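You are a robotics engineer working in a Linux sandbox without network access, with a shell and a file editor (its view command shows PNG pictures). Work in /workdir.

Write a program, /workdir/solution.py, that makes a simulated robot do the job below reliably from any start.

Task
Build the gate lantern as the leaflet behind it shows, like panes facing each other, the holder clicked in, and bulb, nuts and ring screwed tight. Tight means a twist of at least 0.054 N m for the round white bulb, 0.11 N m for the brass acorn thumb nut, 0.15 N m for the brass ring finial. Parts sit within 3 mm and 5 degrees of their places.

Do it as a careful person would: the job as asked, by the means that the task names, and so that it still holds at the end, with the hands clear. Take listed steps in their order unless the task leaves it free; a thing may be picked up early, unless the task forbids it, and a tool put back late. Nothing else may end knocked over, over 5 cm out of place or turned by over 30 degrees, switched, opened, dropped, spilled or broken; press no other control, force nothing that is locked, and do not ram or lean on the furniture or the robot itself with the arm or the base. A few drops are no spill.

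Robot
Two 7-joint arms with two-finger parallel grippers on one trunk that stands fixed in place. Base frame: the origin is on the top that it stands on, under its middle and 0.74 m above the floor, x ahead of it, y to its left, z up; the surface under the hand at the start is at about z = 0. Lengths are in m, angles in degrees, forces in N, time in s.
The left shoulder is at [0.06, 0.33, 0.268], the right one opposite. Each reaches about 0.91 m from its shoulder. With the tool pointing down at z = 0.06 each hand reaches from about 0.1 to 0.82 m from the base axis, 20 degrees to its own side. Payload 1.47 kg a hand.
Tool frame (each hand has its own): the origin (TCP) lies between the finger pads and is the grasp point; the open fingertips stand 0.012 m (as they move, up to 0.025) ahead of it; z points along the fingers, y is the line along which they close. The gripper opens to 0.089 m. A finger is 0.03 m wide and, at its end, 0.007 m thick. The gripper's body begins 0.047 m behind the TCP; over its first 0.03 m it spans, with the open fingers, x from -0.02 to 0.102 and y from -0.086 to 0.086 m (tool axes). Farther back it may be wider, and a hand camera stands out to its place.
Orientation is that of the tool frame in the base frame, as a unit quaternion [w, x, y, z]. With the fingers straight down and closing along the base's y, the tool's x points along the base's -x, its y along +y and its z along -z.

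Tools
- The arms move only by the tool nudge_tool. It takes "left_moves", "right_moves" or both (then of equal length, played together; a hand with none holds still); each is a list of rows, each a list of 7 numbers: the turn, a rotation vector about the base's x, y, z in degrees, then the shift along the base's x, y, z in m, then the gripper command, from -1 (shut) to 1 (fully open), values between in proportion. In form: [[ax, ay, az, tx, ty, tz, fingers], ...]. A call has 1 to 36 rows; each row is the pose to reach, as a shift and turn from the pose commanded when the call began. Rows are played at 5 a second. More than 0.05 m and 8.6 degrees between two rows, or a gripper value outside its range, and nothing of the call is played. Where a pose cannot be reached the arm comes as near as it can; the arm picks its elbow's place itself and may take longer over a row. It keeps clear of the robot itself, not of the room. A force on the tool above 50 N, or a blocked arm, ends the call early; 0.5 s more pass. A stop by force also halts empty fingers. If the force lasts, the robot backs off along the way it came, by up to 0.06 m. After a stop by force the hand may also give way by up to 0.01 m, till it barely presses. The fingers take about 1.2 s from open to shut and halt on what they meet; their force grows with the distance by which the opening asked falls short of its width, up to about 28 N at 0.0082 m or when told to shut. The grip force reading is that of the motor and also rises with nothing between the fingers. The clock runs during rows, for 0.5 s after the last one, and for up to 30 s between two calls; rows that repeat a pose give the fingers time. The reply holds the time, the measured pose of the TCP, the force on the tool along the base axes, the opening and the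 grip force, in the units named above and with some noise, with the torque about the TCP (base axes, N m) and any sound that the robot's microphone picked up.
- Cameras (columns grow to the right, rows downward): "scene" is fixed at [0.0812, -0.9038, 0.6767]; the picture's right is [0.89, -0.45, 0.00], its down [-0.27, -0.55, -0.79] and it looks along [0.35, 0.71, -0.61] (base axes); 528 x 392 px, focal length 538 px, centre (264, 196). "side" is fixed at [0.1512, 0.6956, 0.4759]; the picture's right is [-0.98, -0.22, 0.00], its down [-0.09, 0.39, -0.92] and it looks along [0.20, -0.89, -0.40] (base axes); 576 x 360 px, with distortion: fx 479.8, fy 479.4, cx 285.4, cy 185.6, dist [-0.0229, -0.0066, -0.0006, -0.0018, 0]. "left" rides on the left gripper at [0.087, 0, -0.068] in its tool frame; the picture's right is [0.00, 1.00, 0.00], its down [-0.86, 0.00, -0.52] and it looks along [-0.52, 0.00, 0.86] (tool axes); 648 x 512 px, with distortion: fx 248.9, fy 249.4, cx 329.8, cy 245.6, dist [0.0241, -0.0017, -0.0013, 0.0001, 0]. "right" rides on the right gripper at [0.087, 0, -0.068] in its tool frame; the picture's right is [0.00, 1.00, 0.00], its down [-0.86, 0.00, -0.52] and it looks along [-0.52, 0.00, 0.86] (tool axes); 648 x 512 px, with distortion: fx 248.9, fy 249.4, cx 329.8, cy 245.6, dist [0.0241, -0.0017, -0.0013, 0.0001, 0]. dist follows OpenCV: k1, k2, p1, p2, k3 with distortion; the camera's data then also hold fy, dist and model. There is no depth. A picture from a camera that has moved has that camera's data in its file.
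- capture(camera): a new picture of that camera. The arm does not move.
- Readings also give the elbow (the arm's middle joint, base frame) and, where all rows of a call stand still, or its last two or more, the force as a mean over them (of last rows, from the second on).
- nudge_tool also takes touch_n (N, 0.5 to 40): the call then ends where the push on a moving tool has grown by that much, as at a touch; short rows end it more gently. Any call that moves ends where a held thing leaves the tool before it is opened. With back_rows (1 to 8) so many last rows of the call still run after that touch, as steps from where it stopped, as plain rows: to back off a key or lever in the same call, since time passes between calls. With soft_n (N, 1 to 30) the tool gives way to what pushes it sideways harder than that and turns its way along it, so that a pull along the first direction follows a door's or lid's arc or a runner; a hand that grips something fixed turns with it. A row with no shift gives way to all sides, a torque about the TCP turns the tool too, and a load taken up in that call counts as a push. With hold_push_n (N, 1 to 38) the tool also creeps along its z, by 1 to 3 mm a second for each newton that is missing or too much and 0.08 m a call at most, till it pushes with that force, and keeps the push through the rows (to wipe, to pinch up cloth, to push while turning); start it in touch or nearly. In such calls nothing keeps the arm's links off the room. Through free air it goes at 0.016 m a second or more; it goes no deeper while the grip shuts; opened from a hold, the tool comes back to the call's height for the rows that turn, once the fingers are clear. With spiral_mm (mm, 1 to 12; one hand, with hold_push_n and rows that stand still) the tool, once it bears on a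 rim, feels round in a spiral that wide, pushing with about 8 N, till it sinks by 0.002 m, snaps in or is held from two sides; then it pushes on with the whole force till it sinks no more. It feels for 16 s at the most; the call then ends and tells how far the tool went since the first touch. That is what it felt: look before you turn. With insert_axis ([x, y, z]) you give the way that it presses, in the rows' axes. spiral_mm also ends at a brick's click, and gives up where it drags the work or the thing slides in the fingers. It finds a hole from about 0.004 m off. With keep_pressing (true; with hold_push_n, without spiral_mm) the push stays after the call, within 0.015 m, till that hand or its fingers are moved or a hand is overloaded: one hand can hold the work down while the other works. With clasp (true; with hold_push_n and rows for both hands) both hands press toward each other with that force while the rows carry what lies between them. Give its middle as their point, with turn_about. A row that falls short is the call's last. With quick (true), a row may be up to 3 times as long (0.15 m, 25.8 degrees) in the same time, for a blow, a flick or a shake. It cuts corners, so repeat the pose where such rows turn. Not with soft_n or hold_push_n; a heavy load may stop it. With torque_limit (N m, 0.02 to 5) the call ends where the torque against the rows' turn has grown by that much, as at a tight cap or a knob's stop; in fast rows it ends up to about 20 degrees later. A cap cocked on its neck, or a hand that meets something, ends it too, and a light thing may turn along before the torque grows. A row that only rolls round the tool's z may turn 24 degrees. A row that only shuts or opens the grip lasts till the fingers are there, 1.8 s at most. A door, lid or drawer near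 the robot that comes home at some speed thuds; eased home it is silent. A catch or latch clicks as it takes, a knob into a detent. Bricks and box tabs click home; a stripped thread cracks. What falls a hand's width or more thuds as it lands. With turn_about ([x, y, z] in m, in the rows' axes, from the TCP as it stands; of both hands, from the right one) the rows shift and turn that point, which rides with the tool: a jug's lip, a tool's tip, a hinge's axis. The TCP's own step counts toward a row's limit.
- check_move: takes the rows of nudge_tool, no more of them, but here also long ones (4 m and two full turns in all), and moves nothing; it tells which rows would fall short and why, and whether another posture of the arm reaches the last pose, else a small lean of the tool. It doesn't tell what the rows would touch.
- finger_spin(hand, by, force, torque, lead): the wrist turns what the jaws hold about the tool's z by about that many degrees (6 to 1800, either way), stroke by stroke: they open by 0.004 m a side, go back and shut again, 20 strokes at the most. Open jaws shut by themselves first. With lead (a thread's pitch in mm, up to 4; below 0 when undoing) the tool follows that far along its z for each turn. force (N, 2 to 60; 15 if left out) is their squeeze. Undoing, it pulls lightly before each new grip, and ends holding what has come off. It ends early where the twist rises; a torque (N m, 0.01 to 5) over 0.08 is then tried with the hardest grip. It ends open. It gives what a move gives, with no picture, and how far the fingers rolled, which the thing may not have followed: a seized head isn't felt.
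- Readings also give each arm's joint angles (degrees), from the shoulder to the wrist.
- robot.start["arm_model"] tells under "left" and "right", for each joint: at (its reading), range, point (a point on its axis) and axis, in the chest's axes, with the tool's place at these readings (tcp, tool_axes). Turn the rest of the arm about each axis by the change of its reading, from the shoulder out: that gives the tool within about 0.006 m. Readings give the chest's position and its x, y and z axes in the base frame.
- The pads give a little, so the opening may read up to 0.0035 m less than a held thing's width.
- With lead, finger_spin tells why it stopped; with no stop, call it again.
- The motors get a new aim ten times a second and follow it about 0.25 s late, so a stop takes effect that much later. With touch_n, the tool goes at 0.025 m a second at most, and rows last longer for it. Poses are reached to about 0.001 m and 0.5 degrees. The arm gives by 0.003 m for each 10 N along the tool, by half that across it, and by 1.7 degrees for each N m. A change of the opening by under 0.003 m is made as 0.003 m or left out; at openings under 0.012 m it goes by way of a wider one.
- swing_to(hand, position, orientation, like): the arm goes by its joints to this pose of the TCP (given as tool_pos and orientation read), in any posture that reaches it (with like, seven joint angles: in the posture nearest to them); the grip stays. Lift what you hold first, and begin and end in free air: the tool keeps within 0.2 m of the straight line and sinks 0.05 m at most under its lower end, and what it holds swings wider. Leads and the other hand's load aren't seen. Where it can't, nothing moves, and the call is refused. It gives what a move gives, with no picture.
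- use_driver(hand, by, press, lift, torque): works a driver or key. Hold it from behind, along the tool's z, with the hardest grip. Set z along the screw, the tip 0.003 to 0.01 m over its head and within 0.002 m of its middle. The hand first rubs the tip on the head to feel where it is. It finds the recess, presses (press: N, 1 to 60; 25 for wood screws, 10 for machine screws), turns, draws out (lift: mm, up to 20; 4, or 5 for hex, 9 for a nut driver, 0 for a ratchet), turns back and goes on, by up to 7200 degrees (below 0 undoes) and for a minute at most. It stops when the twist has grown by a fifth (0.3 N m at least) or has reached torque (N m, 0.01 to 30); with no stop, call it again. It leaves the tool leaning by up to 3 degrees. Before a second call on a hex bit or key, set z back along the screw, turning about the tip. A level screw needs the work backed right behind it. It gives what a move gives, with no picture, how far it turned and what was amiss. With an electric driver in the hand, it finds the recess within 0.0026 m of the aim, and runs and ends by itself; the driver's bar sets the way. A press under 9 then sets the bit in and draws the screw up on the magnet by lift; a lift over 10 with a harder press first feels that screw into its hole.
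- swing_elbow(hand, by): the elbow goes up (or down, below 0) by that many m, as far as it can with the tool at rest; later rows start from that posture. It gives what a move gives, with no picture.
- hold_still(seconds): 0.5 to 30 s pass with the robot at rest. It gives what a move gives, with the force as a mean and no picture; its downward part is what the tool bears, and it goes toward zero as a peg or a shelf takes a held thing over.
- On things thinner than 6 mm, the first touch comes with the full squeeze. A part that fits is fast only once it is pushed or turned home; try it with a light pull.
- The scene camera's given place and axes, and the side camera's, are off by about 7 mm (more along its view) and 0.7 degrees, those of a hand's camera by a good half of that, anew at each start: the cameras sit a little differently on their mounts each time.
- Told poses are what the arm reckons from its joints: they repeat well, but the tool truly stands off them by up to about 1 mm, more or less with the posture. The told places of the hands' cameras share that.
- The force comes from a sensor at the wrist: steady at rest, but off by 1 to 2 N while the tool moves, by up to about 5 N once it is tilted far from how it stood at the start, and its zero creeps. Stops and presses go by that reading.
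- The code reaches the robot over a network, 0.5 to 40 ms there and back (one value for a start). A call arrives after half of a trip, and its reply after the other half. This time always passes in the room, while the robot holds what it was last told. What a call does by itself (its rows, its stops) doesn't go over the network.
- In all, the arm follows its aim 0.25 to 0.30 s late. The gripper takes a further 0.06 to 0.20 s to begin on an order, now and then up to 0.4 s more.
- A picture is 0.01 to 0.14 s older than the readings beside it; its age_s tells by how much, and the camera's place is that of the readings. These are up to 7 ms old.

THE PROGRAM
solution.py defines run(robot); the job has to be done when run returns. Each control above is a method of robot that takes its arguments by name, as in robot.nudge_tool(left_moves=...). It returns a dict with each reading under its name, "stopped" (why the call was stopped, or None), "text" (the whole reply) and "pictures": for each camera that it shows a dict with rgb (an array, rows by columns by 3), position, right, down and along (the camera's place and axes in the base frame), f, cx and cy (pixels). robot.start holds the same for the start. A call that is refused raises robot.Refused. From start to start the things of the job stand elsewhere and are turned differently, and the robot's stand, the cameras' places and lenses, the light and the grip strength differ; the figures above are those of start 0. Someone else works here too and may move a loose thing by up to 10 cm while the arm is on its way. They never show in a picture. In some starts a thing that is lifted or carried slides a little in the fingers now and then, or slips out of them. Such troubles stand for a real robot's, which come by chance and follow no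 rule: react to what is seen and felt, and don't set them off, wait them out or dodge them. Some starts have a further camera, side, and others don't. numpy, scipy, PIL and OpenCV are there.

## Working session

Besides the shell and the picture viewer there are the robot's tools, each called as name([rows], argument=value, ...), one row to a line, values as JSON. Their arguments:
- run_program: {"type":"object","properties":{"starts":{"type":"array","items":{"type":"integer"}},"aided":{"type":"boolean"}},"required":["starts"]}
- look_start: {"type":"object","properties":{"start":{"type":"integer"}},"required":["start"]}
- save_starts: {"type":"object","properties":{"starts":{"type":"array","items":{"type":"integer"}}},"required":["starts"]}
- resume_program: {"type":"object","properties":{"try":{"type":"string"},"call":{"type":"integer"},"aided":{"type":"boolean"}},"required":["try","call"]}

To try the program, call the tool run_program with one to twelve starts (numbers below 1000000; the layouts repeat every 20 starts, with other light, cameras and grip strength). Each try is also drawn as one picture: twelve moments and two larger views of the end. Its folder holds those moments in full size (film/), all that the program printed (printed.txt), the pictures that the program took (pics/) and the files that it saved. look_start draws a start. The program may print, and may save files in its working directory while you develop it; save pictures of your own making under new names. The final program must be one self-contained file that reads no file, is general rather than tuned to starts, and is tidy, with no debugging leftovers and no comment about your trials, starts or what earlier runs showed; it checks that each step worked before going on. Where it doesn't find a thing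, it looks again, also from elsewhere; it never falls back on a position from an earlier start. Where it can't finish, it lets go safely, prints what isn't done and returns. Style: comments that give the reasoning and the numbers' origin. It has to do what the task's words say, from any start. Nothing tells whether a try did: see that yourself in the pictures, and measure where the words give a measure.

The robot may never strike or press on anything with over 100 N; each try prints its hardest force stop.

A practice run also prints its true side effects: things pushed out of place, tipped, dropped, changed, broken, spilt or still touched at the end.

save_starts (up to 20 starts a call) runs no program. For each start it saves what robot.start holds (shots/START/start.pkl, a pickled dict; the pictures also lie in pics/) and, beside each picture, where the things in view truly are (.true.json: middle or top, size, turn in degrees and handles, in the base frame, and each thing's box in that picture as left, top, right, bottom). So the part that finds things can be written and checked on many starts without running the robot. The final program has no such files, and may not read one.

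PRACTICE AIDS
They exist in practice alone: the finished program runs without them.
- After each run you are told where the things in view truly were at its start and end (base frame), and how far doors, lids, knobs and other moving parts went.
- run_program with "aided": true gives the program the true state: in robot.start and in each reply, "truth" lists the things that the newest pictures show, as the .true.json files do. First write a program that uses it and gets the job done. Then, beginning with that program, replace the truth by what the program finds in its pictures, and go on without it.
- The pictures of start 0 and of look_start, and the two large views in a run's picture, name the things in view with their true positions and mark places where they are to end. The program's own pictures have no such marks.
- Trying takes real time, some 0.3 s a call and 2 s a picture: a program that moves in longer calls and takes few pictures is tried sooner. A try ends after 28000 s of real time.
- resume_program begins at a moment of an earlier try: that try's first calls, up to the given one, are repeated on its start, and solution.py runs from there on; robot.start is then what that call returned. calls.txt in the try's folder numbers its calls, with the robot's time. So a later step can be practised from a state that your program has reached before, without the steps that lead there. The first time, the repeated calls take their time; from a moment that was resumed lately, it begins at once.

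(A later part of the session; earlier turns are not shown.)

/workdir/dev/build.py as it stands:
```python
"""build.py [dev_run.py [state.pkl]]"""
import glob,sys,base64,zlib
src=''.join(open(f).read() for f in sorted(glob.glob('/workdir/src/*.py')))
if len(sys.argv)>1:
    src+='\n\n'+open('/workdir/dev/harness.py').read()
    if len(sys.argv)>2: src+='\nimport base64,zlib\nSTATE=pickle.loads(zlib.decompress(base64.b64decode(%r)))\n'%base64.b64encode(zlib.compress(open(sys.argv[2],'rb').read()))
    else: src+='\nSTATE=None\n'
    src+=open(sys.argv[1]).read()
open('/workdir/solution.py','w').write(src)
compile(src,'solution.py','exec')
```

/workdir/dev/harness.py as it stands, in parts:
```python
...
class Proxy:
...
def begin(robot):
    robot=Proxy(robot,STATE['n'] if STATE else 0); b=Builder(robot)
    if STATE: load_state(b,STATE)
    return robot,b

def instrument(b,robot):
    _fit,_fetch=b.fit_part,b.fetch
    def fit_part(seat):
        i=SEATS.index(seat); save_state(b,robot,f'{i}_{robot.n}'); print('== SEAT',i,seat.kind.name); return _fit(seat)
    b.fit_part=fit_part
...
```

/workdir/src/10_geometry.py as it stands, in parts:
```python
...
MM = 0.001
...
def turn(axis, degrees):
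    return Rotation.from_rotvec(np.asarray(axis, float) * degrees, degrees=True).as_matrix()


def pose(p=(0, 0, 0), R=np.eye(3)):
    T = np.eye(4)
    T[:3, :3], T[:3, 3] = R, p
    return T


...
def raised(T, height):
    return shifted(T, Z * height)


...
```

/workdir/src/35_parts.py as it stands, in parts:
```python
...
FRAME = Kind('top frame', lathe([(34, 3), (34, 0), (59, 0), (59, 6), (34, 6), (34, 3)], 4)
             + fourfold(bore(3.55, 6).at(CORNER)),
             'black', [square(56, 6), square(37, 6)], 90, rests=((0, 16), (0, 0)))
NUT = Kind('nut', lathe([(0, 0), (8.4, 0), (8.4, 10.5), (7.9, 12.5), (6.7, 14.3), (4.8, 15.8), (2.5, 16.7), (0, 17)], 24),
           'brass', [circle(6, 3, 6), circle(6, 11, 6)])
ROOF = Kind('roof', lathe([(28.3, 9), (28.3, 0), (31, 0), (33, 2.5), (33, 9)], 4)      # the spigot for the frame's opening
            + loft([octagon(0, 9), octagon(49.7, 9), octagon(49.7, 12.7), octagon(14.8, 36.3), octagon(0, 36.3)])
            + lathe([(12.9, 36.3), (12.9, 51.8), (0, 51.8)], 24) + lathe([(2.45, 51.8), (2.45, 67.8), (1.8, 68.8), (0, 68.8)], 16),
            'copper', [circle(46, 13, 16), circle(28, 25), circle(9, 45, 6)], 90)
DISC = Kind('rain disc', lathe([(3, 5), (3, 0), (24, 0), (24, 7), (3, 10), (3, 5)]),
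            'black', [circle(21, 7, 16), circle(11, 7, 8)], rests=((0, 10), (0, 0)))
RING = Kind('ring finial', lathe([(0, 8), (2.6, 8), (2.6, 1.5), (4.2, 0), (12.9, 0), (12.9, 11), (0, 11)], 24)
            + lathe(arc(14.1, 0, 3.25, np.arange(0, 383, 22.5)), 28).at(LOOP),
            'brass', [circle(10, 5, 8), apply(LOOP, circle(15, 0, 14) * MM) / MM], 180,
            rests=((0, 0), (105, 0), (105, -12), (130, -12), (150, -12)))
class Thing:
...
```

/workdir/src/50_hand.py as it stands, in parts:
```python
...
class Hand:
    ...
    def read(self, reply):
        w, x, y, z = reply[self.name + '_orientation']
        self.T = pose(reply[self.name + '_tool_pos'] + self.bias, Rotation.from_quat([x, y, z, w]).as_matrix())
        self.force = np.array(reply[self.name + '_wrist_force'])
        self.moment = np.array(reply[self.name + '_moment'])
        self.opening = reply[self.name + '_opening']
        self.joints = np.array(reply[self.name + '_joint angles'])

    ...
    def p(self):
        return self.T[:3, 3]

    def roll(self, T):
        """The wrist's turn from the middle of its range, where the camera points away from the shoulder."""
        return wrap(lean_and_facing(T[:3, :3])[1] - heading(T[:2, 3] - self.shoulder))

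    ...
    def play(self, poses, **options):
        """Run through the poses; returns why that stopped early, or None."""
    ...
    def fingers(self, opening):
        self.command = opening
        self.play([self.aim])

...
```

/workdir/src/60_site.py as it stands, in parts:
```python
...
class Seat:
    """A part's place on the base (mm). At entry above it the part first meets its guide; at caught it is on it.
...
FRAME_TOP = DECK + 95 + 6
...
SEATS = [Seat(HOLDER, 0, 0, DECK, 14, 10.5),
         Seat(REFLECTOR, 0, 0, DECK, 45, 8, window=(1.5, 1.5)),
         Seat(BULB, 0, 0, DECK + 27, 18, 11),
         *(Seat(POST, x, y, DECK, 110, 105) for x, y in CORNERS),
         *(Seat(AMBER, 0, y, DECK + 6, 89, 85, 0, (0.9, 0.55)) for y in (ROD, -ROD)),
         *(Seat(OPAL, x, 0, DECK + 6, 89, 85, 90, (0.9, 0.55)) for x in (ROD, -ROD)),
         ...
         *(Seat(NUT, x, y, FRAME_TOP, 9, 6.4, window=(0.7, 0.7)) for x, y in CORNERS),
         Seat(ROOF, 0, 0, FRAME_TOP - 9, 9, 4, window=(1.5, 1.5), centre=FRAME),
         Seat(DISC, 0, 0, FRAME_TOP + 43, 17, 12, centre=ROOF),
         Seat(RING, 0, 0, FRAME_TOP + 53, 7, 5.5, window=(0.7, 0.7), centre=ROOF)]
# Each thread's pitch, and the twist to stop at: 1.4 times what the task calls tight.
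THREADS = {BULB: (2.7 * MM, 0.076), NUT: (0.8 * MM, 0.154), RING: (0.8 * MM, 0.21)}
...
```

View /workdir/runs/024_start9/film.png

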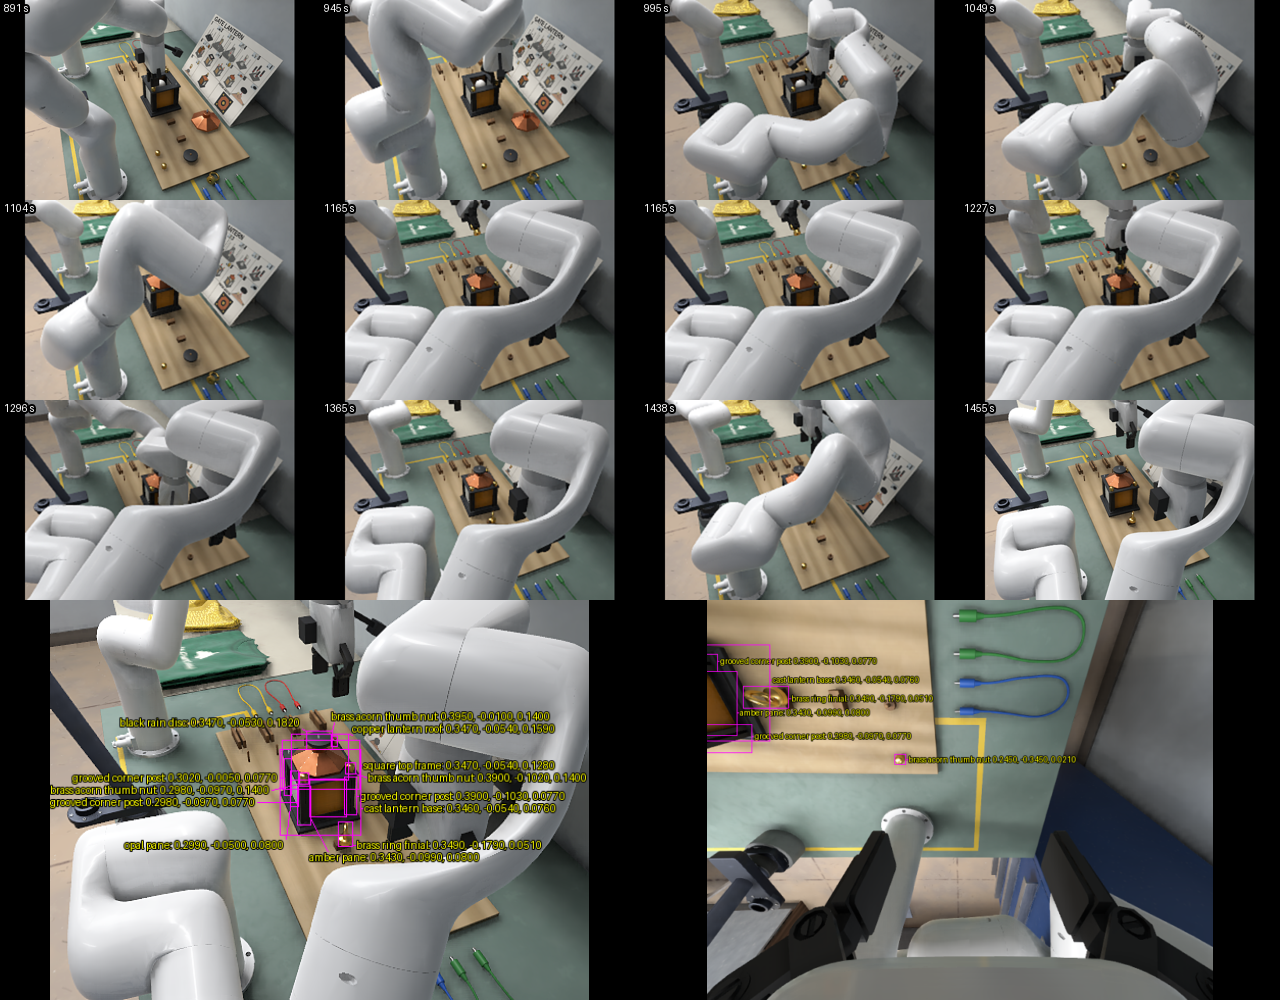

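```bash
cd /workdir; grep -E "^   \[" runs/024_start9/printed.txt | grep -v capture | sed -n '1,125p' | awk '{ if (NR<32 || NR%3==0) print }' | sed -E 's/F=\[[^]]*\] //; s/stopped in row.*//; s/\{.torque_limit.: ([0-9.]+)\}/TL\1/; s/\{.touch_n.: ([0-9.]+)\}/T\1/' | cut -c1-170
```

```text
   [365] t=893.8 nudge r 11  p=[245.3, -288.7, 66.5] Mz=0.01 w=48.8/0.1 j=[37, -52, -39, 181, -39, 52, 22] ez=0.48 
   [367] t=895.0 nudge r 3  p=[245.6, -289.5, 63.8] Mz=0.0 w=28.8/0.1 j=[38, -53, -43, 181, -43, 53, 24] ez=0.47 
   [368] t=897.1 nudge r 5 T4.0 p=[245.3, -289.9, 39.3] Mz=0.01 w=28.8/0.1 j=[56, -64, -72, 179, -71, 65, 40] ez=0.41 
   [369] t=898.2 nudge r 1  p=[245.3, -290.0, 39.3] Mz=0.0 w=16.7/24.7 j=[56, -64, -72, 179, -71, 65, 40] ez=0.41 
   [370] t=899.6 nudge r 4  p=[244.9, -289.6, 69.6] Mz=0.0 w=16.7/24.6 j=[54, -72, -62, 178, -61, 73, 38] ez=0.38 
   [371] t=905.7 nudge r 27  p=[395.4, -101.8, 179.0] Mz=0.0 w=16.7/25.2 j=[131, -74, -70, 129, -65, 94, -96] ez=0.37 
   [373] t=907.1 nudge r 1  p=[395.1, -101.6, 172.1] Mz=0.01 w=16.7/25.1 j=[131, -74, -71, 129, -66, 94, -96] ez=0.36 
   [374] t=909.8 nudge r 11 T3 p=[395.4, -101.1, 165.3] Mz=0.01 w=16.7/24.5 j=[131, -74, -72, 130, -67, 93, -96] ez=0.36 
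   [375] t=910.9 nudge r 3  p=[394.0, -101.8, 168.4] Mz=0.01 w=16.7/24.8 j=[131, -74, -72, 130, -66, 93, -96] ez=0.36 
   [376] t=912.7 nudge r 7 T3 p=[394.4, -101.4, 165.1] Mz=0.01 w=16.7/25.1 j=[131, -74, -72, 130, -66, 93, -96] ez=0.36 
   [377] t=913.9 nudge r 3  p=[392.9, -102.1, 168.0] Mz=-0.01 w=16.7/25.6 j=[130, -74, -72, 130, -66, 93, -96] ez=0.36 
   [378] t=915.4 nudge r 7 T3 p=[393.5, -101.9, 166.1] Mz=0.01 w=16.7/24.9 j=[130, -74, -72, 130, -66, 93, -96] ez=0.36 
   [379] t=916.5 nudge r 3  p=[392.5, -101.5, 169.0] Mz=0.0 w=16.7/24.5 j=[130, -74, -72, 130, -66, 93, -96] ez=0.37 
   [380] t=918.4 nudge r 8 T3 p=[393.5, -101.0, 166.1] Mz=0.0 w=16.7/24.9 j=[131, -74, -72, 130, -66, 93, -96] ez=0.37 
   [381] t=919.5 nudge r 3  p=[393.7, -102.0, 169.1] Mz=0.0 w=16.7/25.0 j=[130, -74, -72, 130, -66, 93, -96] ez=0.37 
   [382] t=921.6 nudge r 8 T3 p=[394.5, -101.5, 163.2] Mz=0.01 w=16.7/24.4 j=[130, -74, -72, 130, -66, 92, -96] ez=0.37 
   [383] t=922.8 nudge r 8 T3 p=[394.6, -101.3, 163.2] Mz=0.01 w=16.7/25.1 j=[131, -73, -73, 130, -66, 92, -96] ez=0.37 
   [384] t=931.8 nudge r 36 TL0.06 p=[395.4, -102.2, 162.3] Mz=0.02 w=16.7/25.2 j=[104, -19, -67, 136, -22, 54, 159] ez=0.55 
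   [385] t=935.9 nudge r 15  p=[394.6, -102.0, 163.3] Mz=-0.01 w=26.0/0.0 j=[130, -74, -72, 130, -66, 92, -95] ez=0.36 
   [386] t=937.1 nudge r 1  p=[394.9, -101.8, 162.3] Mz=-0.02 w=16.7/25.3 j=[130, -74, -73, 130, -66, 92, -95] ez=0.36 
   [387] t=944.8 nudge r 24 TL0.06 p=[395.3, -102.0, 161.4] Mz=0.0 w=16.7/24.9 j=[103, -18, -67, 136, -21, 54, 160] ez=0.55 
   [388] t=948.8 nudge r 15  p=[394.4, -102.1, 162.2] Mz=0.0 w=26.0/0.1 j=[130, -74, -73, 130, -66, 92, -95] ez=0.36 
   [389] t=949.9 nudge r 1  p=[394.5, -101.7, 162.2] Mz=0.03 w=16.7/25.1 j=[130, -74, -73, 130, -66, 92, -95] ez=0.36 
   [390] t=955.2 nudge r 24 TL0.06 p=[395.1, -102.4, 161.3] Mz=0.0 w=16.7/24.8 j=[104, -19, -67, 136, -22, 54, 161] ez=0.55 
   [391] t=959.2 nudge r 15  p=[395.3, -102.3, 161.4] Mz=0.01 w=26.0/0.0 j=[130, -75, -73, 130, -67, 92, -96] ez=0.36 
   [392] t=960.3 nudge r 1  p=[395.4, -102.0, 161.5] Mz=0.01 w=16.7/24.4 j=[130, -75, -73, 130, -67, 92, -96] ez=0.36 
   [393] t=966.8 nudge r 24 TL0.06 p=[395.4, -101.8, 160.9] Mz=0.01 w=16.7/25.0 j=[105, -20, -68, 136, -23, 54, 161] ez=0.55 
   [394] t=971.0 nudge r 15  p=[395.0, -102.3, 161.2] Mz=0.0 w=26.0/0.0 j=[130, -75, -72, 131, -67, 92, -95] ez=0.36 
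   [395] t=972.1 nudge r 1  p=[395.1, -101.9, 161.4] Mz=0.01 w=16.7/25.0 j=[130, -74, -72, 130, -67, 92, -95] ez=0.36 
   [396] t=979.0 nudge r 24 TL0.06 p=[395.4, -101.9, 160.7] Mz=-0.01 w=16.7/24.8 j=[106, -20, -69, 136, -23, 54, 161] ez=0.55 
   [397] t=983.0 nudge r 15  p=[395.0, -102.3, 160.6] Mz=0.0 w=26.0/0.1 j=[130, -75, -73, 130, -67, 93, -95] ez=0.36 
   [399] t=989.9 nudge r 24 TL0.06 p=[395.2, -101.9, 160.0] Mz=0.0 w=16.7/25.1 j=[106, -20, -69, 136, -23, 54, 162] ez=0.55 
   [402] t=1003.1 nudge r 36 TL0.06 p=[395.5, -101.9, 159.2] Mz=0.0 w=16.7/24.8 j=[117, -35, -76, 134, -40, 62, 103] ez=0.51 
   [405] t=1011.9 nudge r 1  p=[394.6, -101.9, 159.2] Mz=0.01 w=16.7/25.0 j=[131, -76, -73, 130, -68, 93, -94] ez=0.36 
   [409] t=1023.9 nudge r 5  p=[395.4, -101.4, 159.3] Mz=0.0 w=26.4/0.2 j=[127, -63, -75, 131, -61, 83, -14] ez=0.41 
   [412] t=1029.5 nudge r 1  p=[394.9, -101.5, 158.8] Mz=0.0 w=60.5/0.1 j=[126, -60, -76, 132, -58, 80, -1] ez=0.43 
   [416] t=1033.3 nudge r 30 TL0.1 p=[394.9, -101.4, 158.6] Mz=-0.07 w=16.7/24.6 j=[127, -62, -76, 132, -60, 82, -13] ez=0.42 
   [420] t=1037.8 nudge r 1  p=[394.9, -101.4, 159.5] Mz=0.0 w=16.7/24.8 j=[127, -62, -76, 131, -60, 82, -14] ez=0.42 
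   [424] t=1043.0 nudge r 3  p=[394.9, -101.6, 159.1] Mz=0.01 w=25.5/0.1 j=[127, -62, -76, 131, -60, 82, -15] ez=0.42 
   [427] t=1050.4 nudge r 1  p=[395.1, -101.3, 159.0] Mz=0.01 w=60.5/0.1 j=[125, -57, -76, 132, -57, 78, 6] ez=0.44 
   [431] t=1062.7 nudge r 30 TL0.16 p=[395.4, -101.5, 158.9] Mz=0.08 w=16.7/25.3 j=[123, -50, -77, 132, -52, 72, 40] ez=0.47 
   [435] t=1067.5 nudge r 1  p=[394.8, -101.4, 159.4] Mz=0.02 w=16.7/24.9 j=[126, -62, -75, 132, -60, 81, -15] ez=0.42 
   [438] t=1079.7 nudge r 3  p=[395.3, -101.9, 188.8] Mz=0.01 w=28.8/0.1 j=[122, -50, -73, 130, -49, 76, 39] ez=0.47 
   [443] t=1085.0 nudge r 10  p=[470.0, -220.0, 117.2] Mz=0.01 w=56.8/0.1 j=[110, -50, -87, 131, -56, 67, 56] ez=0.46 
   [447] t=1089.8 nudge r 1  p=[469.6, -219.6, 76.5] Mz=0.01 w=25.5/20.3 j=[114, -51, -94, 132, -61, 62, 58] ez=0.45 
   [451] t=1095.3 nudge r 1  p=[350.2, -56.9, 199.9] Mz=-0.01 w=25.5/20.5 j=[120, -37, -68, 132, -36, 68, 74] ez=0.51 
   [455] t=1099.9 nudge r 3  p=[350.0, -56.3, 190.4] Mz=0.01 w=25.5/20.4 j=[121, -36, -69, 133, -37, 66, 74] ez=0.52 
   [459] t=1103.1 nudge r 2  p=[349.9, -56.1, 188.8] Mz=0.02 w=25.5/20.3 j=[121, -36, -69, 133, -37, 66, 74] ez=0.52 
   [463] t=1107.3 nudge r 1  p=[349.9, -56.0, 188.7] Mz=0.01 w=38.1/0.0 j=[121, -36, -69, 133, -37, 66, 74] ez=0.52 
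   [468] t=1113.6 nudge r 14  p=[340.3, -344.4, 65.2] Mz=0.0 w=60.1/0.0 j=[71, -79, -80, 159, -76, 84, 50] ez=0.33 
   [472] t=1117.6 nudge r 1  p=[339.1, -345.1, 46.2] Mz=0.01 w=48.0/20.1 j=[71, -78, -84, 160, -80, 81, 51] ez=0.33 
   [476] t=1123.5 nudge r 1  p=[349.0, -56.4, 220.7] Mz=0.0 w=48.0/20.0 j=[125, -45, -67, 129, -42, 76, 49] ez=0.49 
   [479] t=1130.2 nudge r 6 T6 p=[349.4, -56.1, 200.9] Mz=0.0 w=48.0/20.4 j=[126, -45, -69, 131, -44, 74, 50] ez=0.49 
   [482] t=1133.2 nudge r 1  p=[348.7, -57.4, 231.1] Mz=0.01 w=60.1/0.0 j=[124, -44, -65, 128, -41, 78, 48] ez=0.49 
   [488] t=1141.5 nudge r 5 T4.0 p=[353.8, -439.4, 37.9] Mz=-0.01 w=33.2/0.0 j=[62, -95, -86, 160, -100, 99, 13] ez=0.25 
   [491] t=1149.6 nudge r 22  p=[359.9, -20.1, 312.9] Mz=-0.1 w=25.5/19.9 j=[121, -98, -62, 142, -68, 62, -6] ez=0.25 
   [496] t=1155.9 nudge l 8 T4.0 p=[359.8, 37.2, 326.3] Mz=-0.04 w=18.7/0.1 j=[2, -32, 17, 144, 70, 66, 7] ez=0.54 
   [499] t=1159.7 nudge r 4  p=[360.4, -43.9, 332.2] Mz=-0.09 w=32.8/0.1 j=[118, -98, -58, 141, -63, 65, -8] ez=0.25 
   [502] t=1169.1 nudge l 19  p=[350.0, -54.5, 248.4] Mz=-0.02 w=6.8/25.2 j=[-47, -14, 94, 111, 16, 69, 135] ez=0.55 
   [506] t=1173.7 nudge l 3  p=[350.8, -54.8, 242.0] Mz=-0.04 w=6.8/24.7 j=[-46, -14, 93, 113, 16, 67, 135] ez=0.55 
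   [509] t=1178.4 nudge l 10 T3 p=[350.3, -54.5, 239.9] Mz=-0.03 w=6.8/25.4 j=[-46, -14, 93, 113, 16, 67, 135] ez=0.55 
   [512] t=1183.4 nudge l 3  p=[350.2, -53.8, 242.0] Mz=-0.02 w=6.8/24.7 j=[-45, -14, 92, 113, 16, 67, 134] ez=0.55 
```

```bash
cd /workdir; python3 - <<'E'
s=open('src/60_site.py').read()
s=s.replace("""         Seat(ROOF, 0, 0, FRAME_TOP - 9, 9, 4, window=(1.5, 1.5), centre=FRAME),
         Seat(DISC, 0, 0, FRAME_TOP + 43, 17, 12, centre=ROOF),
         Seat(RING, 0, 0, FRAME_TOP + 53, 7, 5.5, window=(0.7, 0.7), centre=ROOF)]""","""         Seat(ROOF, 0, 0, FRAME_TOP - 6, 6.7, 5.4, window=(1.5, 1.5), centre=FRAME),
         Seat(DISC, 0, 0, FRAME_TOP + 46, 17, 12, centre=ROOF),
         Seat(RING, 0, 0, FRAME_TOP + 56, 8, 7.1, window=(0.7, 0.7), centre=ROOF)]""")
open('src/60_site.py','w').write(s)
E
cat > dev/r2.py <<'E'
_run=run
def run(robot):
    robot,b=begin(robot); instrument(b,robot)
    def tr(r): return [(t['name'][6:10],t['centre'],t['yaw'],t['tilt']) for t in r.get('truth',[]) if t['centre'][2]>0.1 and (('nut' in t['name'] and t['centre'][0]>0.35 and t['centre'][1]<-0.06) or 'ring' in t['name'] or 'disc' in t['name'])]
    def yaws(hand):
        print('TRUTH',[tr(robot.capture(camera=c)) for c in ('scene','left','right')])
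    b.site.loose=[t for t in b.site.loose if t.kind is not ROOF]+[Thing(ROOF,pose([0.47,-0.22,0.012]))]
    _let=b.let_go
    def ladder(hand):
        load=hand.load
        axis=pose(hand.p*[1,1,0]+Z*(hand.T@load.T)[2,3]); yaws(hand)
        back=60-hand.roll(hand.T); b.regrip(hand,load,axis,max(back-back%(load.kind.period or 1),0)); yaws(hand)
        r0=hand.roll(hand.T)
        for i in range(N):
            hand.play([hand.aim@pose(R=turn(Z,STEP))]*2); m=hand.moment[2]; hand.play([hand.aim]*4)
            print('LADDER',round(r0-hand.roll(hand.T),1),m,hand.moment[2],tr(hand.reply))
            if i%3==2: yaws(hand)
            if abs(m)>0.3: break
        _let(hand); hand.fingers(0.06); yaws(hand)
    def pull(hand):
        hand.play([hand.aim]*3); f=hand.force[2]; z=hand.p[2]; a=hand.aim
        for d in (1,2,3):
            hand.play([raised(a,d*MM)]*3); print('PULL',d,round(hand.force[2]-f,1),round((hand.p[2]-z)/MM,1),f)
        hand.play([a])
    _re=b.regrip; first=[]
    def regrip(hand,load,foot,back):
        if load.kind not in first: first.append(load.kind); pull(hand)
        _re(hand,load,foot,back)
    b.regrip=regrip
    THREADS[NUT]=(0.8*MM,0.06); N,STEP=18,3
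    b.let_go=ladder
    b.fit_part(SEATS[13]); b.let_go=_let
    b.fit_part(SEATS[16]); b.fit_part(SEATS[17])
    THREADS[RING]=(0.8*MM,0.08)
    b.let_go=ladder
    b.fit_part(SEATS[18])
E
python3 dev/build.py dev/r2.py runs/018_start9/state_14_done.pkl
```

```text
(no output)
```

resume_program(try="018_start9", call=364, aided=true)

```text
start 9: the program ran to its end; ended at 1322 s after 260 calls; force stops 0; side effects: none; picture: runs/025_start9/film.png
truly, at the start (base frame, m): silver cone reflector middle [0.347, 0.06, 0.032], turned -76.0 degrees; grooved corner post middle [0.255, 0.155, 0.06], turned -90.0 degrees; amber pane middle [0.255, 0.245, 0.056], turned -90.0 degrees; grooved corner post middle [0.325, 0.155, 0.06], turned -90.0 degrees; opal pane middle [0.325, 0.245, 0.056], turned -90.0 degrees; grooved corner post middle [0.395, 0.155, 0.06], turned -90.0 degrees; amber pane middle [0.395, 0.245, 0.056], turned -90.0 degrees; grooved corner post middle [0.465, 0.155, 0.06], turned -90.0 degrees; opal pane middle [0.465, 0.245, 0.056], turned -90.0 degrees; square top frame middle [0.345, -0.22, 0.031], turned -90.0 degrees; copper lantern roof middle [0.47, -0.22, 0.047], turned -90.0 degrees; black rain disc middle [0.34, -0.345, 0.027], turned -90.0 degrees; ivory lamp holder middle [0.255, 0.07, 0.035], turned -90.0 degrees; round white bulb middle [0.415, 0.075, 0.049], turned -90.0 degrees; brass acorn thumb nut middle [0.245, -0.18, 0.021], turned -90.0 degrees; brass acorn thumb nut middle [0.245, -0.235, 0.021], turned -90.0 degrees
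truly, at the end (base frame, m): grooved corner post middle [0.303, -0.1, 0.077], turned 179.0 degrees; grooved corner post middle [0.304, -0.009, 0.077], turned 179.0 degrees; opal pane middle [0.303, -0.054, 0.08], turned -91.0 degrees; grooved corner post middle [0.396, -0.102, 0.077], turned -93.0 degrees; amber pane middle [0.349, -0.1, 0.08], turned -1.0 degrees; square top frame middle [0.35, -0.056, 0.128], turned -91.0 degrees; copper lantern roof middle [0.35, -0.056, 0.159], turned -92.0 degrees; black rain disc middle [0.351, -0.056, 0.182], turned -62.0 degrees; brass acorn thumb nut middle [0.304, -0.101, 0.14], turned 74.0 degrees; brass acorn thumb nut middle [0.397, -0.01, 0.14], turned 74.0 degrees; brass acorn thumb nut middle [0.396, -0.102, 0.14], turned 57.0 degrees; brass acorn thumb nut middle [0.245, -0.345, 0.021], turned -90.0 degrees; brass ring finial middle [0.35, -0.056, 0.21], turned -110.0 degrees; cast lantern base middle [0.35, -0.055, 0.076], turned -91.0 degrees; lantern kit board middle [0.37, -0.055, 0.021], turned -90.0 degrees; blue barrel plug middle [0.329, -0.472, 0.007], turned -19.0 degrees
, 0.14], 58.0, 0), ('ring', [0.35, -0.056, 0.21], -104.0, 0)]
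   [610] capture scene
   [611] capture left
   [612] capture right
TRUTH [[('rain', [0.351, -0.056, 0.182], -62.0, 0), ('acor', [0.396, -0.102, 0.14], 58.0, 0), ('ring', [0.35, -0.056, 0.21], -104.0, 0)], [('rain', [0.351, -0.056, 0.182], -62.0, 0), ('acor', [0.396, -0.102, 0.14], 58.0, 0), ('ring', [0.35, -0.056, 0.21], -104.0, 0)], [('rain', [0.351, -0.056, 0.182], -62.0, 0), ('acor', [0.396, -0.102, 0.14], 58.0, 0), ('ring', [0.35, -0.056, 0.21], -104.0, 0)]]
   [613] t=1313.1 nudge l 2  p=[350.7, -55.2, 235.3] F=[0.4, 0.1, 0.4] Mz=0.29 w=7.3/24.7 j=[-64, -6, 115, 113, 5, 65, -58] ez=0.56 
   [614] t=1314.4 nudge l 4  p=[350.7, -55.2, 235.3] F=[0.7, 0.1, 0.4] Mz=0.19 w=7.3/25.0 j=[-64, -6, 115, 113, 5, 65, -58] ez=0.56 
LADDER 20.6 0.29 0.19 [('rain', [0.351, -0.056, 0.182], -62.0, 0), ('acor', [0.396, -0.102, 0.14], 58.0, 0), ('ring', [0.35, -0.056, 0.21], -107.0, 0)]
   [615] t=1315.3 nudge l 2  p=[350.8, -55.2, 235.3] F=[-0.2, 0.4, 1.1] Mz=0.37 w=7.3/25.4 j=[-64, -6, 115, 113, 5, 65, -61] ez=0.56 
   [616] t=1316.7 nudge l 4  p=[350.8, -55.2, 235.3] F=[0.1, 0.2, 0.8] Mz=0.26 w=7.3/24.8 j=[-64, -6, 115, 113, 5, 65, -62] ez=0.56 
LADDER 23.7 0.37 0.26 [('rain', [0.351, -0.056, 0.182], -62.0, 0), ('acor', [0.396, -0.102, 0.14], 57.0, 0), ('ring', [0.35, -0.056, 0.21], -110.0, 0)]
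   [617] t=1317.8 nudge l 1  p=[350.7, -55.2, 235.3] F=[0.6, 0.1, 0.7] Mz=-0.03 w=18.5/0.0 j=[-64, -6, 115, 113, 5, 65, -62] ez=0.56 
   [618] t=1319.0 nudge l 3  p=[350.6, -55.5, 265.2] F=[0.9, -0.1, 0.1] Mz=-0.03 w=18.5/0.0 j=[-62, -3, 114, 109, 3, 70, -60] ez=0.56 
   [619] t=1320.7 nudge l 1  p=[350.7, -55.4, 265.1] F=[0.8, 0.2, 0.2] Mz=-0.03 w=60.1/0.0 j=[-62, -3, 114, 109, 3, 70, -60] ez=0.56 
   [620] capture scene
   [621] capture left
   [622] capture right
TRUTH [[('rain', [0.351, -0.056, 0.182], -62.0, 0), ('acor', [0.396, -0.102, 0.14], 57.0, 0), ('ring', [0.35, -0.056, 0.21], -110.0, 0)], [('rain', [0.351, -0.056, 0.182], -62.0, 0), ('acor', [0.396, -0.102, 0.14], 57.0, 0), ('ring', [0.35, -0.056, 0.21], -110.0, 0)], [('rain', [0.351, -0.056, 0.182], -62.0, 0), ('acor', [0.396, -0.102, 0.14], 57.0, 0), ('ring', [0.35, -0.056, 0.21], -110.0, 0)]]
   [623] t=1321.5 nudge l 1  p=[350.7, -55.4, 265.1] F=[0.8, 0.0, 0.1] Mz=-0.04 w=60.1/0.2 j=[-62, -3, 114, 109, 3, 70, -60] ez=0.56 
   [624] capture left
  lantern [350.91 -55.92  12.06] [-0.05  0.   -0.66] 0.58
  CONFIRM ring finial [ 0.5 -0.6 -0.1] 1.1 0.37
```

```bash
cd /workdir; grep -E "LADDER|TRUTH|stroke|CONFIRM|Trouble|peck|PULL|STATE|short|load|offered" runs/025_start9/printed.txt | python3 -c "
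import sys,re
for l in sys.stdin:
    l=re.sub(r'\(.(\w{4})., \[[^]]*, ([0-9.]+)\], (-?[0-9.]+), (\d+)\)',r'\1:\3',l.rstrip())
    print(l[:150])"
```

```text
STATE 13_364 at call 364
  load [0.21 0.17 0.03] [-0.04  0.02  0.  ] 0.7
  peck [-0.2  0.2] short 7.2 entry 9.0
  peck [ 0.4 -0.1] short 7.7 entry 9.0
  peck [-0.3 -0.1] short 6.7 entry 9.0
  peck [-1.3 -0.9] short 8.3 entry 9.0
  peck [-1.4  0.1] short 8.3 entry 9.0
  peck [ 0.3 -0.1] short 7.3 entry 9.0
  peck [ 1.6 -0.1] short 8.8 entry 9.0
  peck [ 0.4 -0.2] short 7.7 entry 9.0
  peck [0.7 0.5] short 7.7 entry 9.0
  peck [-0.1 -0.6] short 7.5 entry 9.0
  peck [-0.4  0.2] short 5.4 entry 9.0
  stroke 288 4.4 5.4 [-0.14  0.07  0.02] False
PULL 1 -3.3 0.0 4.2
PULL 2 -6.6 0.0 4.2
PULL 3 -9.9 0.0 4.2
  stroke 288 4.4 4.8 [-0.11  0.03  0.  ] False
  stroke 288 3.8 4.1 [-0.09  0.01 -0.01] False
  stroke 288 2.9 3.5 [-0.09  0.01 -0.02] False
  stroke 288 2.4 2.9 [-0.09  0.07  0.  ] False
  stroke 288 1.5 2.2 [-0.11  0.05 -0.01] False
  stroke 288 1.3 1.6 [-0.11  0.    0.  ] False
  stroke 146 0.8 0.9 [-0.12  0.01 -0.03] True
TRUTH [[acor:76.0], [acor:76.0], [acor:76.0]]
TRUTH [[acor:76.0], [acor:76.0], [acor:76.0]]
LADDER 2.9 0.03 0.02 [acor:73.0]
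LADDER 6.4 0.04 0.03 [acor:70.0]
LADDER 8.9 0.05 0.04 [acor:67.0]
TRUTH [[acor:67.0], [acor:67.0], [acor:67.0]]
LADDER 12.0 0.09 0.03 [acor:64.0]
LADDER 14.8 0.07 0.01 [acor:63.0]
LADDER 18.1 0.09 0.04 [acor:63.0]
TRUTH [[acor:63.0], [acor:63.0], [acor:63.0]]
LADDER 21.3 0.07 0.03 [acor:62.0]
LADDER 24.1 0.1 0.04 [acor:60.0]
LADDER 27.0 0.07 0.06 [acor:59.0]
TRUTH [[acor:59.0], [acor:59.0], [acor:59.0]]
LADDER 30.0 0.07 0.04 [acor:58.0]
LADDER 33.2 0.08 0.02 [acor:58.0]
LADDER 36.1 0.09 0.03 [acor:58.0]
TRUTH [[acor:58.0], [acor:58.0], [acor:58.0]]
LADDER 39.1 0.06 0.02 [acor:58.0]
LADDER 42.2 0.01 -0.01 [acor:58.0]
LADDER 45.0 0.04 -0.01 [acor:58.0]
TRUTH [[acor:58.0], [acor:58.0], [acor:58.0]]
LADDER 48.3 0.04 0.01 [acor:58.0]
LADDER 51.1 0.08 0.03 [acor:58.0]
LADDER 54.3 0.04 0.0 [acor:58.0]
TRUTH [[acor:58.0], [acor:58.0], [acor:58.0]]
TRUTH [[acor:58.0], [acor:58.0], [acor:58.0]]
  CONFIRM nut [-0.3  0.3  0. ] 0.0 0.62
STATE 16_493 at call 493
  load [-0.07  0.2   0.08] [-0.07 -0.03 -0.06] 0.63
  peck [0.4 0.1] short 3.0 entry 6.7
  short 0.1 [-0.2  0.5 -1.4] [-0.08 -0.03  0.02] [-0.1  0.1  0.1]
  CONFIRM roof [ 0.5 -0.4  0.2] 0.2 0.61
STATE 17_508 at call 508
  load [-0.45  0.09 -0.24] [ 0.07 -0.58  0.  ] 0.68
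  peck [ 0.  -0.2] short 14.0 entry 17.0
  peck [-1.   0.4] short 8.7 entry 17.0
  short -0.9 [-0.4  0.3  0.7] [-0.1  -0.04  0.  ] [ 0.1 -0.4 -0.9]
  CONFIRM rain disc [ 0.5 -1.   0.4] 0.0 0.78
STATE 18_525 at call 525
  load [-0.55 -0.19  0.69] [ 0.22 -0.2  -0.84] 0.82
  offered [ 1.2 -0.6 -0.5] [-2.2 -1.5 -0.2] [0.53130996]
  load [0.18 0.08 0.15] [-0.11  0.41 -0.04] 0.66
  peck [-0.  -0.2] short 6.6 entry 8.0
  stroke 288 5.9 6.6 [-0.02  0.11 -0.01] False
PULL 1 -2.7 0.0 4.9
PULL 2 -4.2 0.2 4.9
PULL 3 -4.3 1.4 4.9
  stroke 180 5.8 6.0 [ 0.09  0.25 -0.03] False
  stroke 180 4.7 5.6 [-0.02  0.15 -0.01] False
  stroke 180 4.5 5.2 [ 0.03  0.24 -0.01] False
  stroke 180 4.1 4.8 [ 0.03  0.18 -0.04] False
  stroke 180 3.8 4.4 [ 0.    0.11 -0.03] False
  stroke 180 3.4 4.0 [ 0.01  0.16 -0.06] False
  stroke 180 3.2 3.6 [ 0.03  0.3  -0.03] False
  stroke 180 2.9 3.2 [ 0.01  0.14 -0.04] False
  stroke 180 1.8 2.8 [-0.02  0.07 -0.03] False
  stroke 180 1.7 2.4 [-0.02  0.06 -0.03] False
  stroke 76 2.0 2.0 [-0.03  0.16 -0.12] True
TRUTH [[rain:-60.0, acor:58.0, ring:-87.0], [rain:-60.0, acor:58.0, ring:-87.0], [rain:-60.0, acor:58.0, ring:-87.0]]
TRUTH [[rain:-60.0, acor:58.0, ring:-87.0], [rain:-60.0, acor:58.0, ring:-87.0], [rain:-60.0, acor:58.0, ring:-87.0]]
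LADDER 3.2 0.05 0.02 [rain:-62.0, acor:58.0, ring:-90.0]
LADDER 5.9 0.05 0.02 [rain:-62.0, acor:58.0, ring:-93.0]
LADDER 8.9 0.12 0.05 [rain:-62.0, acor:58.0, ring:-96.0]
TRUTH [[rain:-62.0, acor:58.0, ring:-96.0], [rain:-62.0, acor:58.0, ring:-96.0], [rain:-62.0, acor:58.0, ring:-96.0]]
LADDER 11.9 0.14 0.08 [rain:-62.0, acor:58.0, ring:-98.0]
LADDER 14.9 0.19 0.11 [rain:-62.0, acor:58.0, ring:-101.0]
LADDER 17.9 0.29 0.18 [rain:-62.0, acor:58.0, ring:-104.0]
TRUTH [[rain:-62.0, acor:58.0, ring:-104.0], [rain:-62.0, acor:58.0, ring:-104.0], [rain:-62.0, acor:58.0, ring:-104.0]]
LADDER 20.6 0.29 0.19 [rain:-62.0, acor:58.0, ring:-107.0]
LADDER 23.7 0.37 0.26 [rain:-62.0, acor:57.0, ring:-110.0]
TRUTH [[rain:-62.0, acor:57.0, ring:-110.0], [rain:-62.0, acor:57.0, ring:-110.0], [rain:-62.0, acor:57.0, ring:-110.0]]
  CONFIRM ring finial [ 0.5 -0.6 -0.1] 1.1 0.37
```

```bash
cd /workdir; sed -n '/STATE 18_525/,/stroke 180/p' runs/025_start9/printed.txt | sed -E 's/stopped in row.*//; s/j=\[.*//' | cut -c1-150; grep -h "ring finial" -r shots/*/pics/*left.true.json shots/*/pics/*right.true.json -l | head -3; python3 - <<'E'
import json,glob
seen={}
for f in sorted(glob.glob('/workdir/shots/*/pics/*.true.json')):
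    d=json.load(open(f))
    for t in d.get('things',[]):
        if 'ring' in t['name'] or 'bulb' in t['name']: seen[(f.split('/')[3],t['name'])]=t
for k,t in seen.items():
    if 'ring' in k[1]: print(k[0],t['centre'],t['size'],t['yaw'],t['tilt'],t['foot_top_z'])
E
```

```text
STATE 18_525 at call 525
== SEAT 18 ring finial
  grip right 6.0 3.0 51 12 [-20.9   5.9 -11.3] [ 0.1  -0.18 -0.98] [-0.23  0.07  0.97]
   [526] t=1145.2 nudge r 16  p=[348.0, -437.6, 62.2] F=[0.1, 0.2, 0.2] Mz=0.01 w=57.2/0.0 
   [527] capture right
  seen [0.6 0.9 1.8] [ 2.5  1.5 -3.2] 0.6
  grip right 6.0 3.0 49 7 [-18.7   6.4  -7.9] [ 0.09 -0.18 -0.98] [-0.23  0.08  0.97]
   [528] t=1147.0 nudge r 3  p=[351.2, -436.1, 62.0] F=[-0.2, 0.3, 0.3] Mz=0.01 w=33.2/0.2 
   [529] t=1148.8 nudge r 6 {'touch_n': 4.0} p=[353.8, -441.1, 36.4] F=[-0.2, 0.5, 0.2] Mz=0.01 w=33.2/0.1 
   [530] t=1150.4 nudge r 1  p=[353.8, -440.6, 36.3] F=[-0.2, 0.4, 0.5] Mz=0.01 w=26.0/20.2 
   [531] t=1151.8 nudge r 4  p=[353.7, -440.3, 66.5] F=[-0.2, 0.5, -0.4] Mz=0.0 w=26.0/19.8 
   [532] t=1156.7 nudge r 22  p=[359.6, -18.2, 313.8] F=[-0.5, 1.3, -0.2] Mz=-0.08 w=26.0/19.4 
   [533] capture right
  load [-0.55 -0.19  0.69] [ 0.22 -0.2  -0.84] 0.82
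   [534] t=1160.0 nudge l 12  p=[360.4, 65.3, 354.5] F=[0.5, -0.1, 0.4] Mz=-0.09 w=38.7/0.0 
   [535] capture left
  offered [ 1.2 -0.6 -0.5] [-2.2 -1.5 -0.2] [0.53130996]
   [536] t=1161.2 nudge l 3  p=[360.6, 66.6, 350.7] F=[0.4, 0.2, 0.6] Mz=-0.09 w=18.7/0.1 
   [537] t=1163.3 nudge l 8 {'touch_n': 4.0} p=[360.1, 37.6, 328.9] F=[0.3, -0.3, 0.8] Mz=-0.08 w=18.7/0.0 
   [538] t=1164.7 nudge l 1  p=[360.1, 37.6, 328.8] F=[0.4, -0.3, 0.7] Mz=-0.09 w=6.8/24.4 
   [539] t=1165.6 nudge r 1  p=[359.7, -18.7, 313.7] F=[-0.7, 1.2, 0.3] Mz=-0.1 w=32.8/0.0 
   [540] t=1167.7 nudge r 4  p=[359.7, -42.2, 332.5] F=[-0.7, 1.5, 0.4] Mz=-0.09 w=32.8/0.0 
   [541] t=1168.7 nudge r 2  p=[359.5, -96.9, 375.3] F=[-0.6, 1.4, 0.3] Mz=-0.1 w=32.8/0.1 
   [542] t=1172.8 nudge r 18  p=[299.2, -470.4, 299.7] F=[-0.2, 0.5, 0.3] Mz=0.01 w=32.8/0.1 
  place score -2106.4
   [543] t=1177.2 nudge l 19  p=[351.1, -53.8, 253.4] F=[0.9, 0.3, 0.8] Mz=-0.03 w=6.8/24.3 
   [544] capture left
  load [0.18 0.08 0.15] [-0.11  0.41 -0.04] 0.66
  lantern [350.95 -55.42  12.2 ] [ 0.01  0.01 -0.5 ] 0.64
   [545] t=1178.7 nudge l 1  p=[350.8, -54.9, 247.0] F=[0.7, 0.0, 0.7] Mz=-0.03 w=6.8/24.8 
   [546] t=1181.2 nudge l 9 {'touch_n': 3} p=[351.1, -54.3, 240.3] F=[0.3, 0.7, 0.9] Mz=-0.02 w=6.8/25.3 
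  peck [-0.  -0.2] short 6.6 entry 8.0
   [547] t=1182.2 nudge l 9 {'touch_n': 3} p=[351.1, -54.3, 240.3] F=[0.3, 0.7, 0.9] Mz=-0.03 w=6.8/25.5 
   [548] t=1190.3 nudge l 36 {'torque_limit': 0.08} p=[350.6, -54.9, 239.6] F=[-2.0, 1.6, 4.9] Mz=-0.01 w=7.3/24.5 
  stroke 288 5.9 6.6 [-0.02  0.11 -0.01] False
   [549] t=1191.5 nudge l 3  p=[350.6, -54.9, 239.6] F=[-1.9, 1.5, 4.9] Mz=0.0 w=7.3/24.5 
   [550] t=1192.6 nudge l 3  p=[350.7, -54.9, 239.6] F=[-1.3, 0.9, 2.2] Mz=-0.06 w=6.8/24.7 
PULL 1 -2.7 0.0 4.9
   [551] t=1194.5 nudge l 3  p=[350.7, -54.8, 239.8] F=[0.6, 0.1, 0.7] Mz=-0.03 w=6.8/24.8 
PULL 2 -4.2 0.2 4.9
   [552] t=1195.7 nudge l 3  p=[350.9, -54.7, 241.0] F=[0.7, 0.3, 0.6] Mz=-0.02 w=6.8/25.2 
PULL 3 -4.3 1.4 4.9
   [553] t=1197.2 nudge l 1  p=[350.9, -55.0, 239.4] F=[-0.8, 1.4, 2.8] Mz=-0.03 w=6.8/24.5 
   [554] t=1200.4 nudge l 10  p=[351.4, -54.5, 239.8] F=[0.4, 0.1, 0.2] Mz=-0.02 w=43.1/0.0 
   [555] t=1202.0 nudge l 1  p=[351.7, -54.8, 240.1] F=[1.6, -0.5, 1.0] Mz=-0.03 w=6.8/24.6 
   [556] t=1207.1 nudge l 15 {'torque_limit': 0.08} p=[350.8, -54.4, 239.5] F=[-1.6, 0.6, 2.7] Mz=-0.03 w=7.3/25.2 
  stroke 180 5.8 6.0 [ 0.09  0.25 -0.03] False
```

```bash
cd /workdir; grep -E "^   \[" runs/008_start9/printed.txt | grep -v capture | head -24 | cut -c1-110; python3 - <<'E'
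import json,glob
seen={}
for f in sorted(glob.glob('/workdir/shots/*/pics/*.true.json')):
    d=json.load(open(f)); 
    L=d if isinstance(d,list) else [v for v in d.values() if isinstance(v,list)][0]
    for t in L:
        if 'ring' in t['name']: seen[int(f.split('/')[3])]=t
for k,t in sorted(seen.items()): print(k,t['centre'],t['size'],t['yaw'],t['tilt'],t['foot_top_z'])
print(d.keys())
E
```

```text
   [1] t=5.2 nudge l 23  p=[300.1, 469.9, 299.7] F=[0.2, 0.0, 0.1] Mz=0.0 w=88.9/0.0 left joints allow a turn 
   [2] t=10.3 nudge r 23  p=[399.7, -400.8, 259.8] F=[-0.2, -0.2, 0.0] Mz=0.01 w=88.9/0.0 right joints allow a
   [4] t=13.3 nudge r 12  p=[250.2, -279.7, 260.6] F=[0.0, 0.0, -0.3] Mz=-0.01 w=88.9/0.0 right joints allow a
   [6] t=16.4 nudge r 12  p=[399.6, -220.0, 260.1] F=[-0.1, -0.1, 0.1] Mz=0.01 w=88.9/0.1 right joints allow a
   [8] t=19.3 nudge r 12  p=[449.4, -120.0, 260.9] F=[-0.1, -0.1, 0.0] Mz=-0.01 w=88.9/0.0 right joints allow 
   [10] t=22.4 nudge r 12  p=[399.8, -20.3, 260.1] F=[0.3, 0.1, 0.0] Mz=0.0 w=88.9/0.0 right joints allow a tu
   [12] t=27.4 nudge r 12  p=[351.7, -56.7, 189.9] F=[-0.1, -0.4, 0.1] Mz=0.0 w=88.9/0.1 right joints allow a 
   [14] t=30.4 nudge r 12  p=[351.6, -55.7, 190.4] F=[-0.3, -0.3, 0.0] Mz=0.0 w=88.9/0.0 right joints allow a 
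   [16] t=33.4 nudge r 12  p=[351.2, -55.7, 190.0] F=[-0.3, -0.1, 0.0] Mz=0.01 w=88.9/0.0 right joints allow a
   [18] t=36.3 nudge r 12  p=[350.6, -56.1, 190.6] F=[0.0, 0.0, -0.1] Mz=0.0 w=88.9/0.0 right joints allow a t
   [20] t=42.4 nudge r 23  p=[299.7, -470.5, 300.1] F=[0.0, -0.3, 0.2] Mz=0.01 w=88.9/0.0 right joints allow a
   [21] t=43.6 nudge l 3  p=[400.4, 399.4, 260.3] F=[0.4, 0.3, -0.2] Mz=0.0 w=88.9/0.1 left joints allow a tur
   [23] t=46.5 nudge l 12  p=[249.4, 281.3, 261.2] F=[0.2, 0.5, 0.3] Mz=0.0 w=88.9/0.1 left joints allow a tur
   [25] t=49.6 nudge l 12  p=[400.6, 220.1, 260.5] F=[0.0, -0.3, 0.4] Mz=0.0 w=88.9/0.1 left joints allow a tu
   [27] t=52.5 nudge l 12  p=[449.6, 121.2, 260.1] F=[0.4, 0.2, 0.3] Mz=0.0 w=88.9/0.1 left joints allow a tur
   [29] t=55.5 nudge l 12  p=[399.0, 20.6, 260.5] F=[0.1, 0.3, 0.2] Mz=-0.01 w=88.9/0.0 left joints allow a tu
   [31] t=60.9 nudge l 24  p=[350.9, -52.9, 191.2] F=[0.3, 0.2, 0.3] Mz=0.0 w=88.9/0.1 left joints allow a tur
   [33] t=63.8 nudge l 12  p=[349.4, -54.3, 190.9] F=[0.4, 0.0, 0.4] Mz=0.0 w=88.9/0.0 left joints allow a tur
   [35] t=66.8 nudge l 12  p=[349.8, -53.4, 190.5] F=[0.1, 0.0, 0.2] Mz=0.0 w=88.9/0.0 left joints allow a tur
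   [37] t=69.7 nudge l 12  p=[349.8, -53.5, 190.0] F=[0.4, 0.0, 0.1] Mz=0.0 w=88.9/0.0 left joints allow a tur
   [39] t=87.5 nudge l 20  p=[256.0, 71.7, 93.9] F=[0.8, -0.2, 0.2] Mz=0.0 w=58.1/0.1 left joints allow a turn
   [41] t=88.7 nudge l 3  p=[254.1, 71.0, 92.9] F=[0.3, 0.1, 0.2] Mz=0.01 w=38.1/0.0 left joints allow a turn 
   [42] t=90.5 nudge l 6 {'touch_n': 4.0} p=[254.0, 70.9, 64.0] F=[0.3, 0.4, 0.0] Mz=0.01 w=38.1/0.0 left join
   [43] t=91.6 nudge l 1  p=[254.0, 70.9, 64.1] F=[0.4, 0.4, 0.5] Mz=0.0 w=26.0/20.6 left joints allow a turn 
dict_keys(['time_s', 'things'])
```

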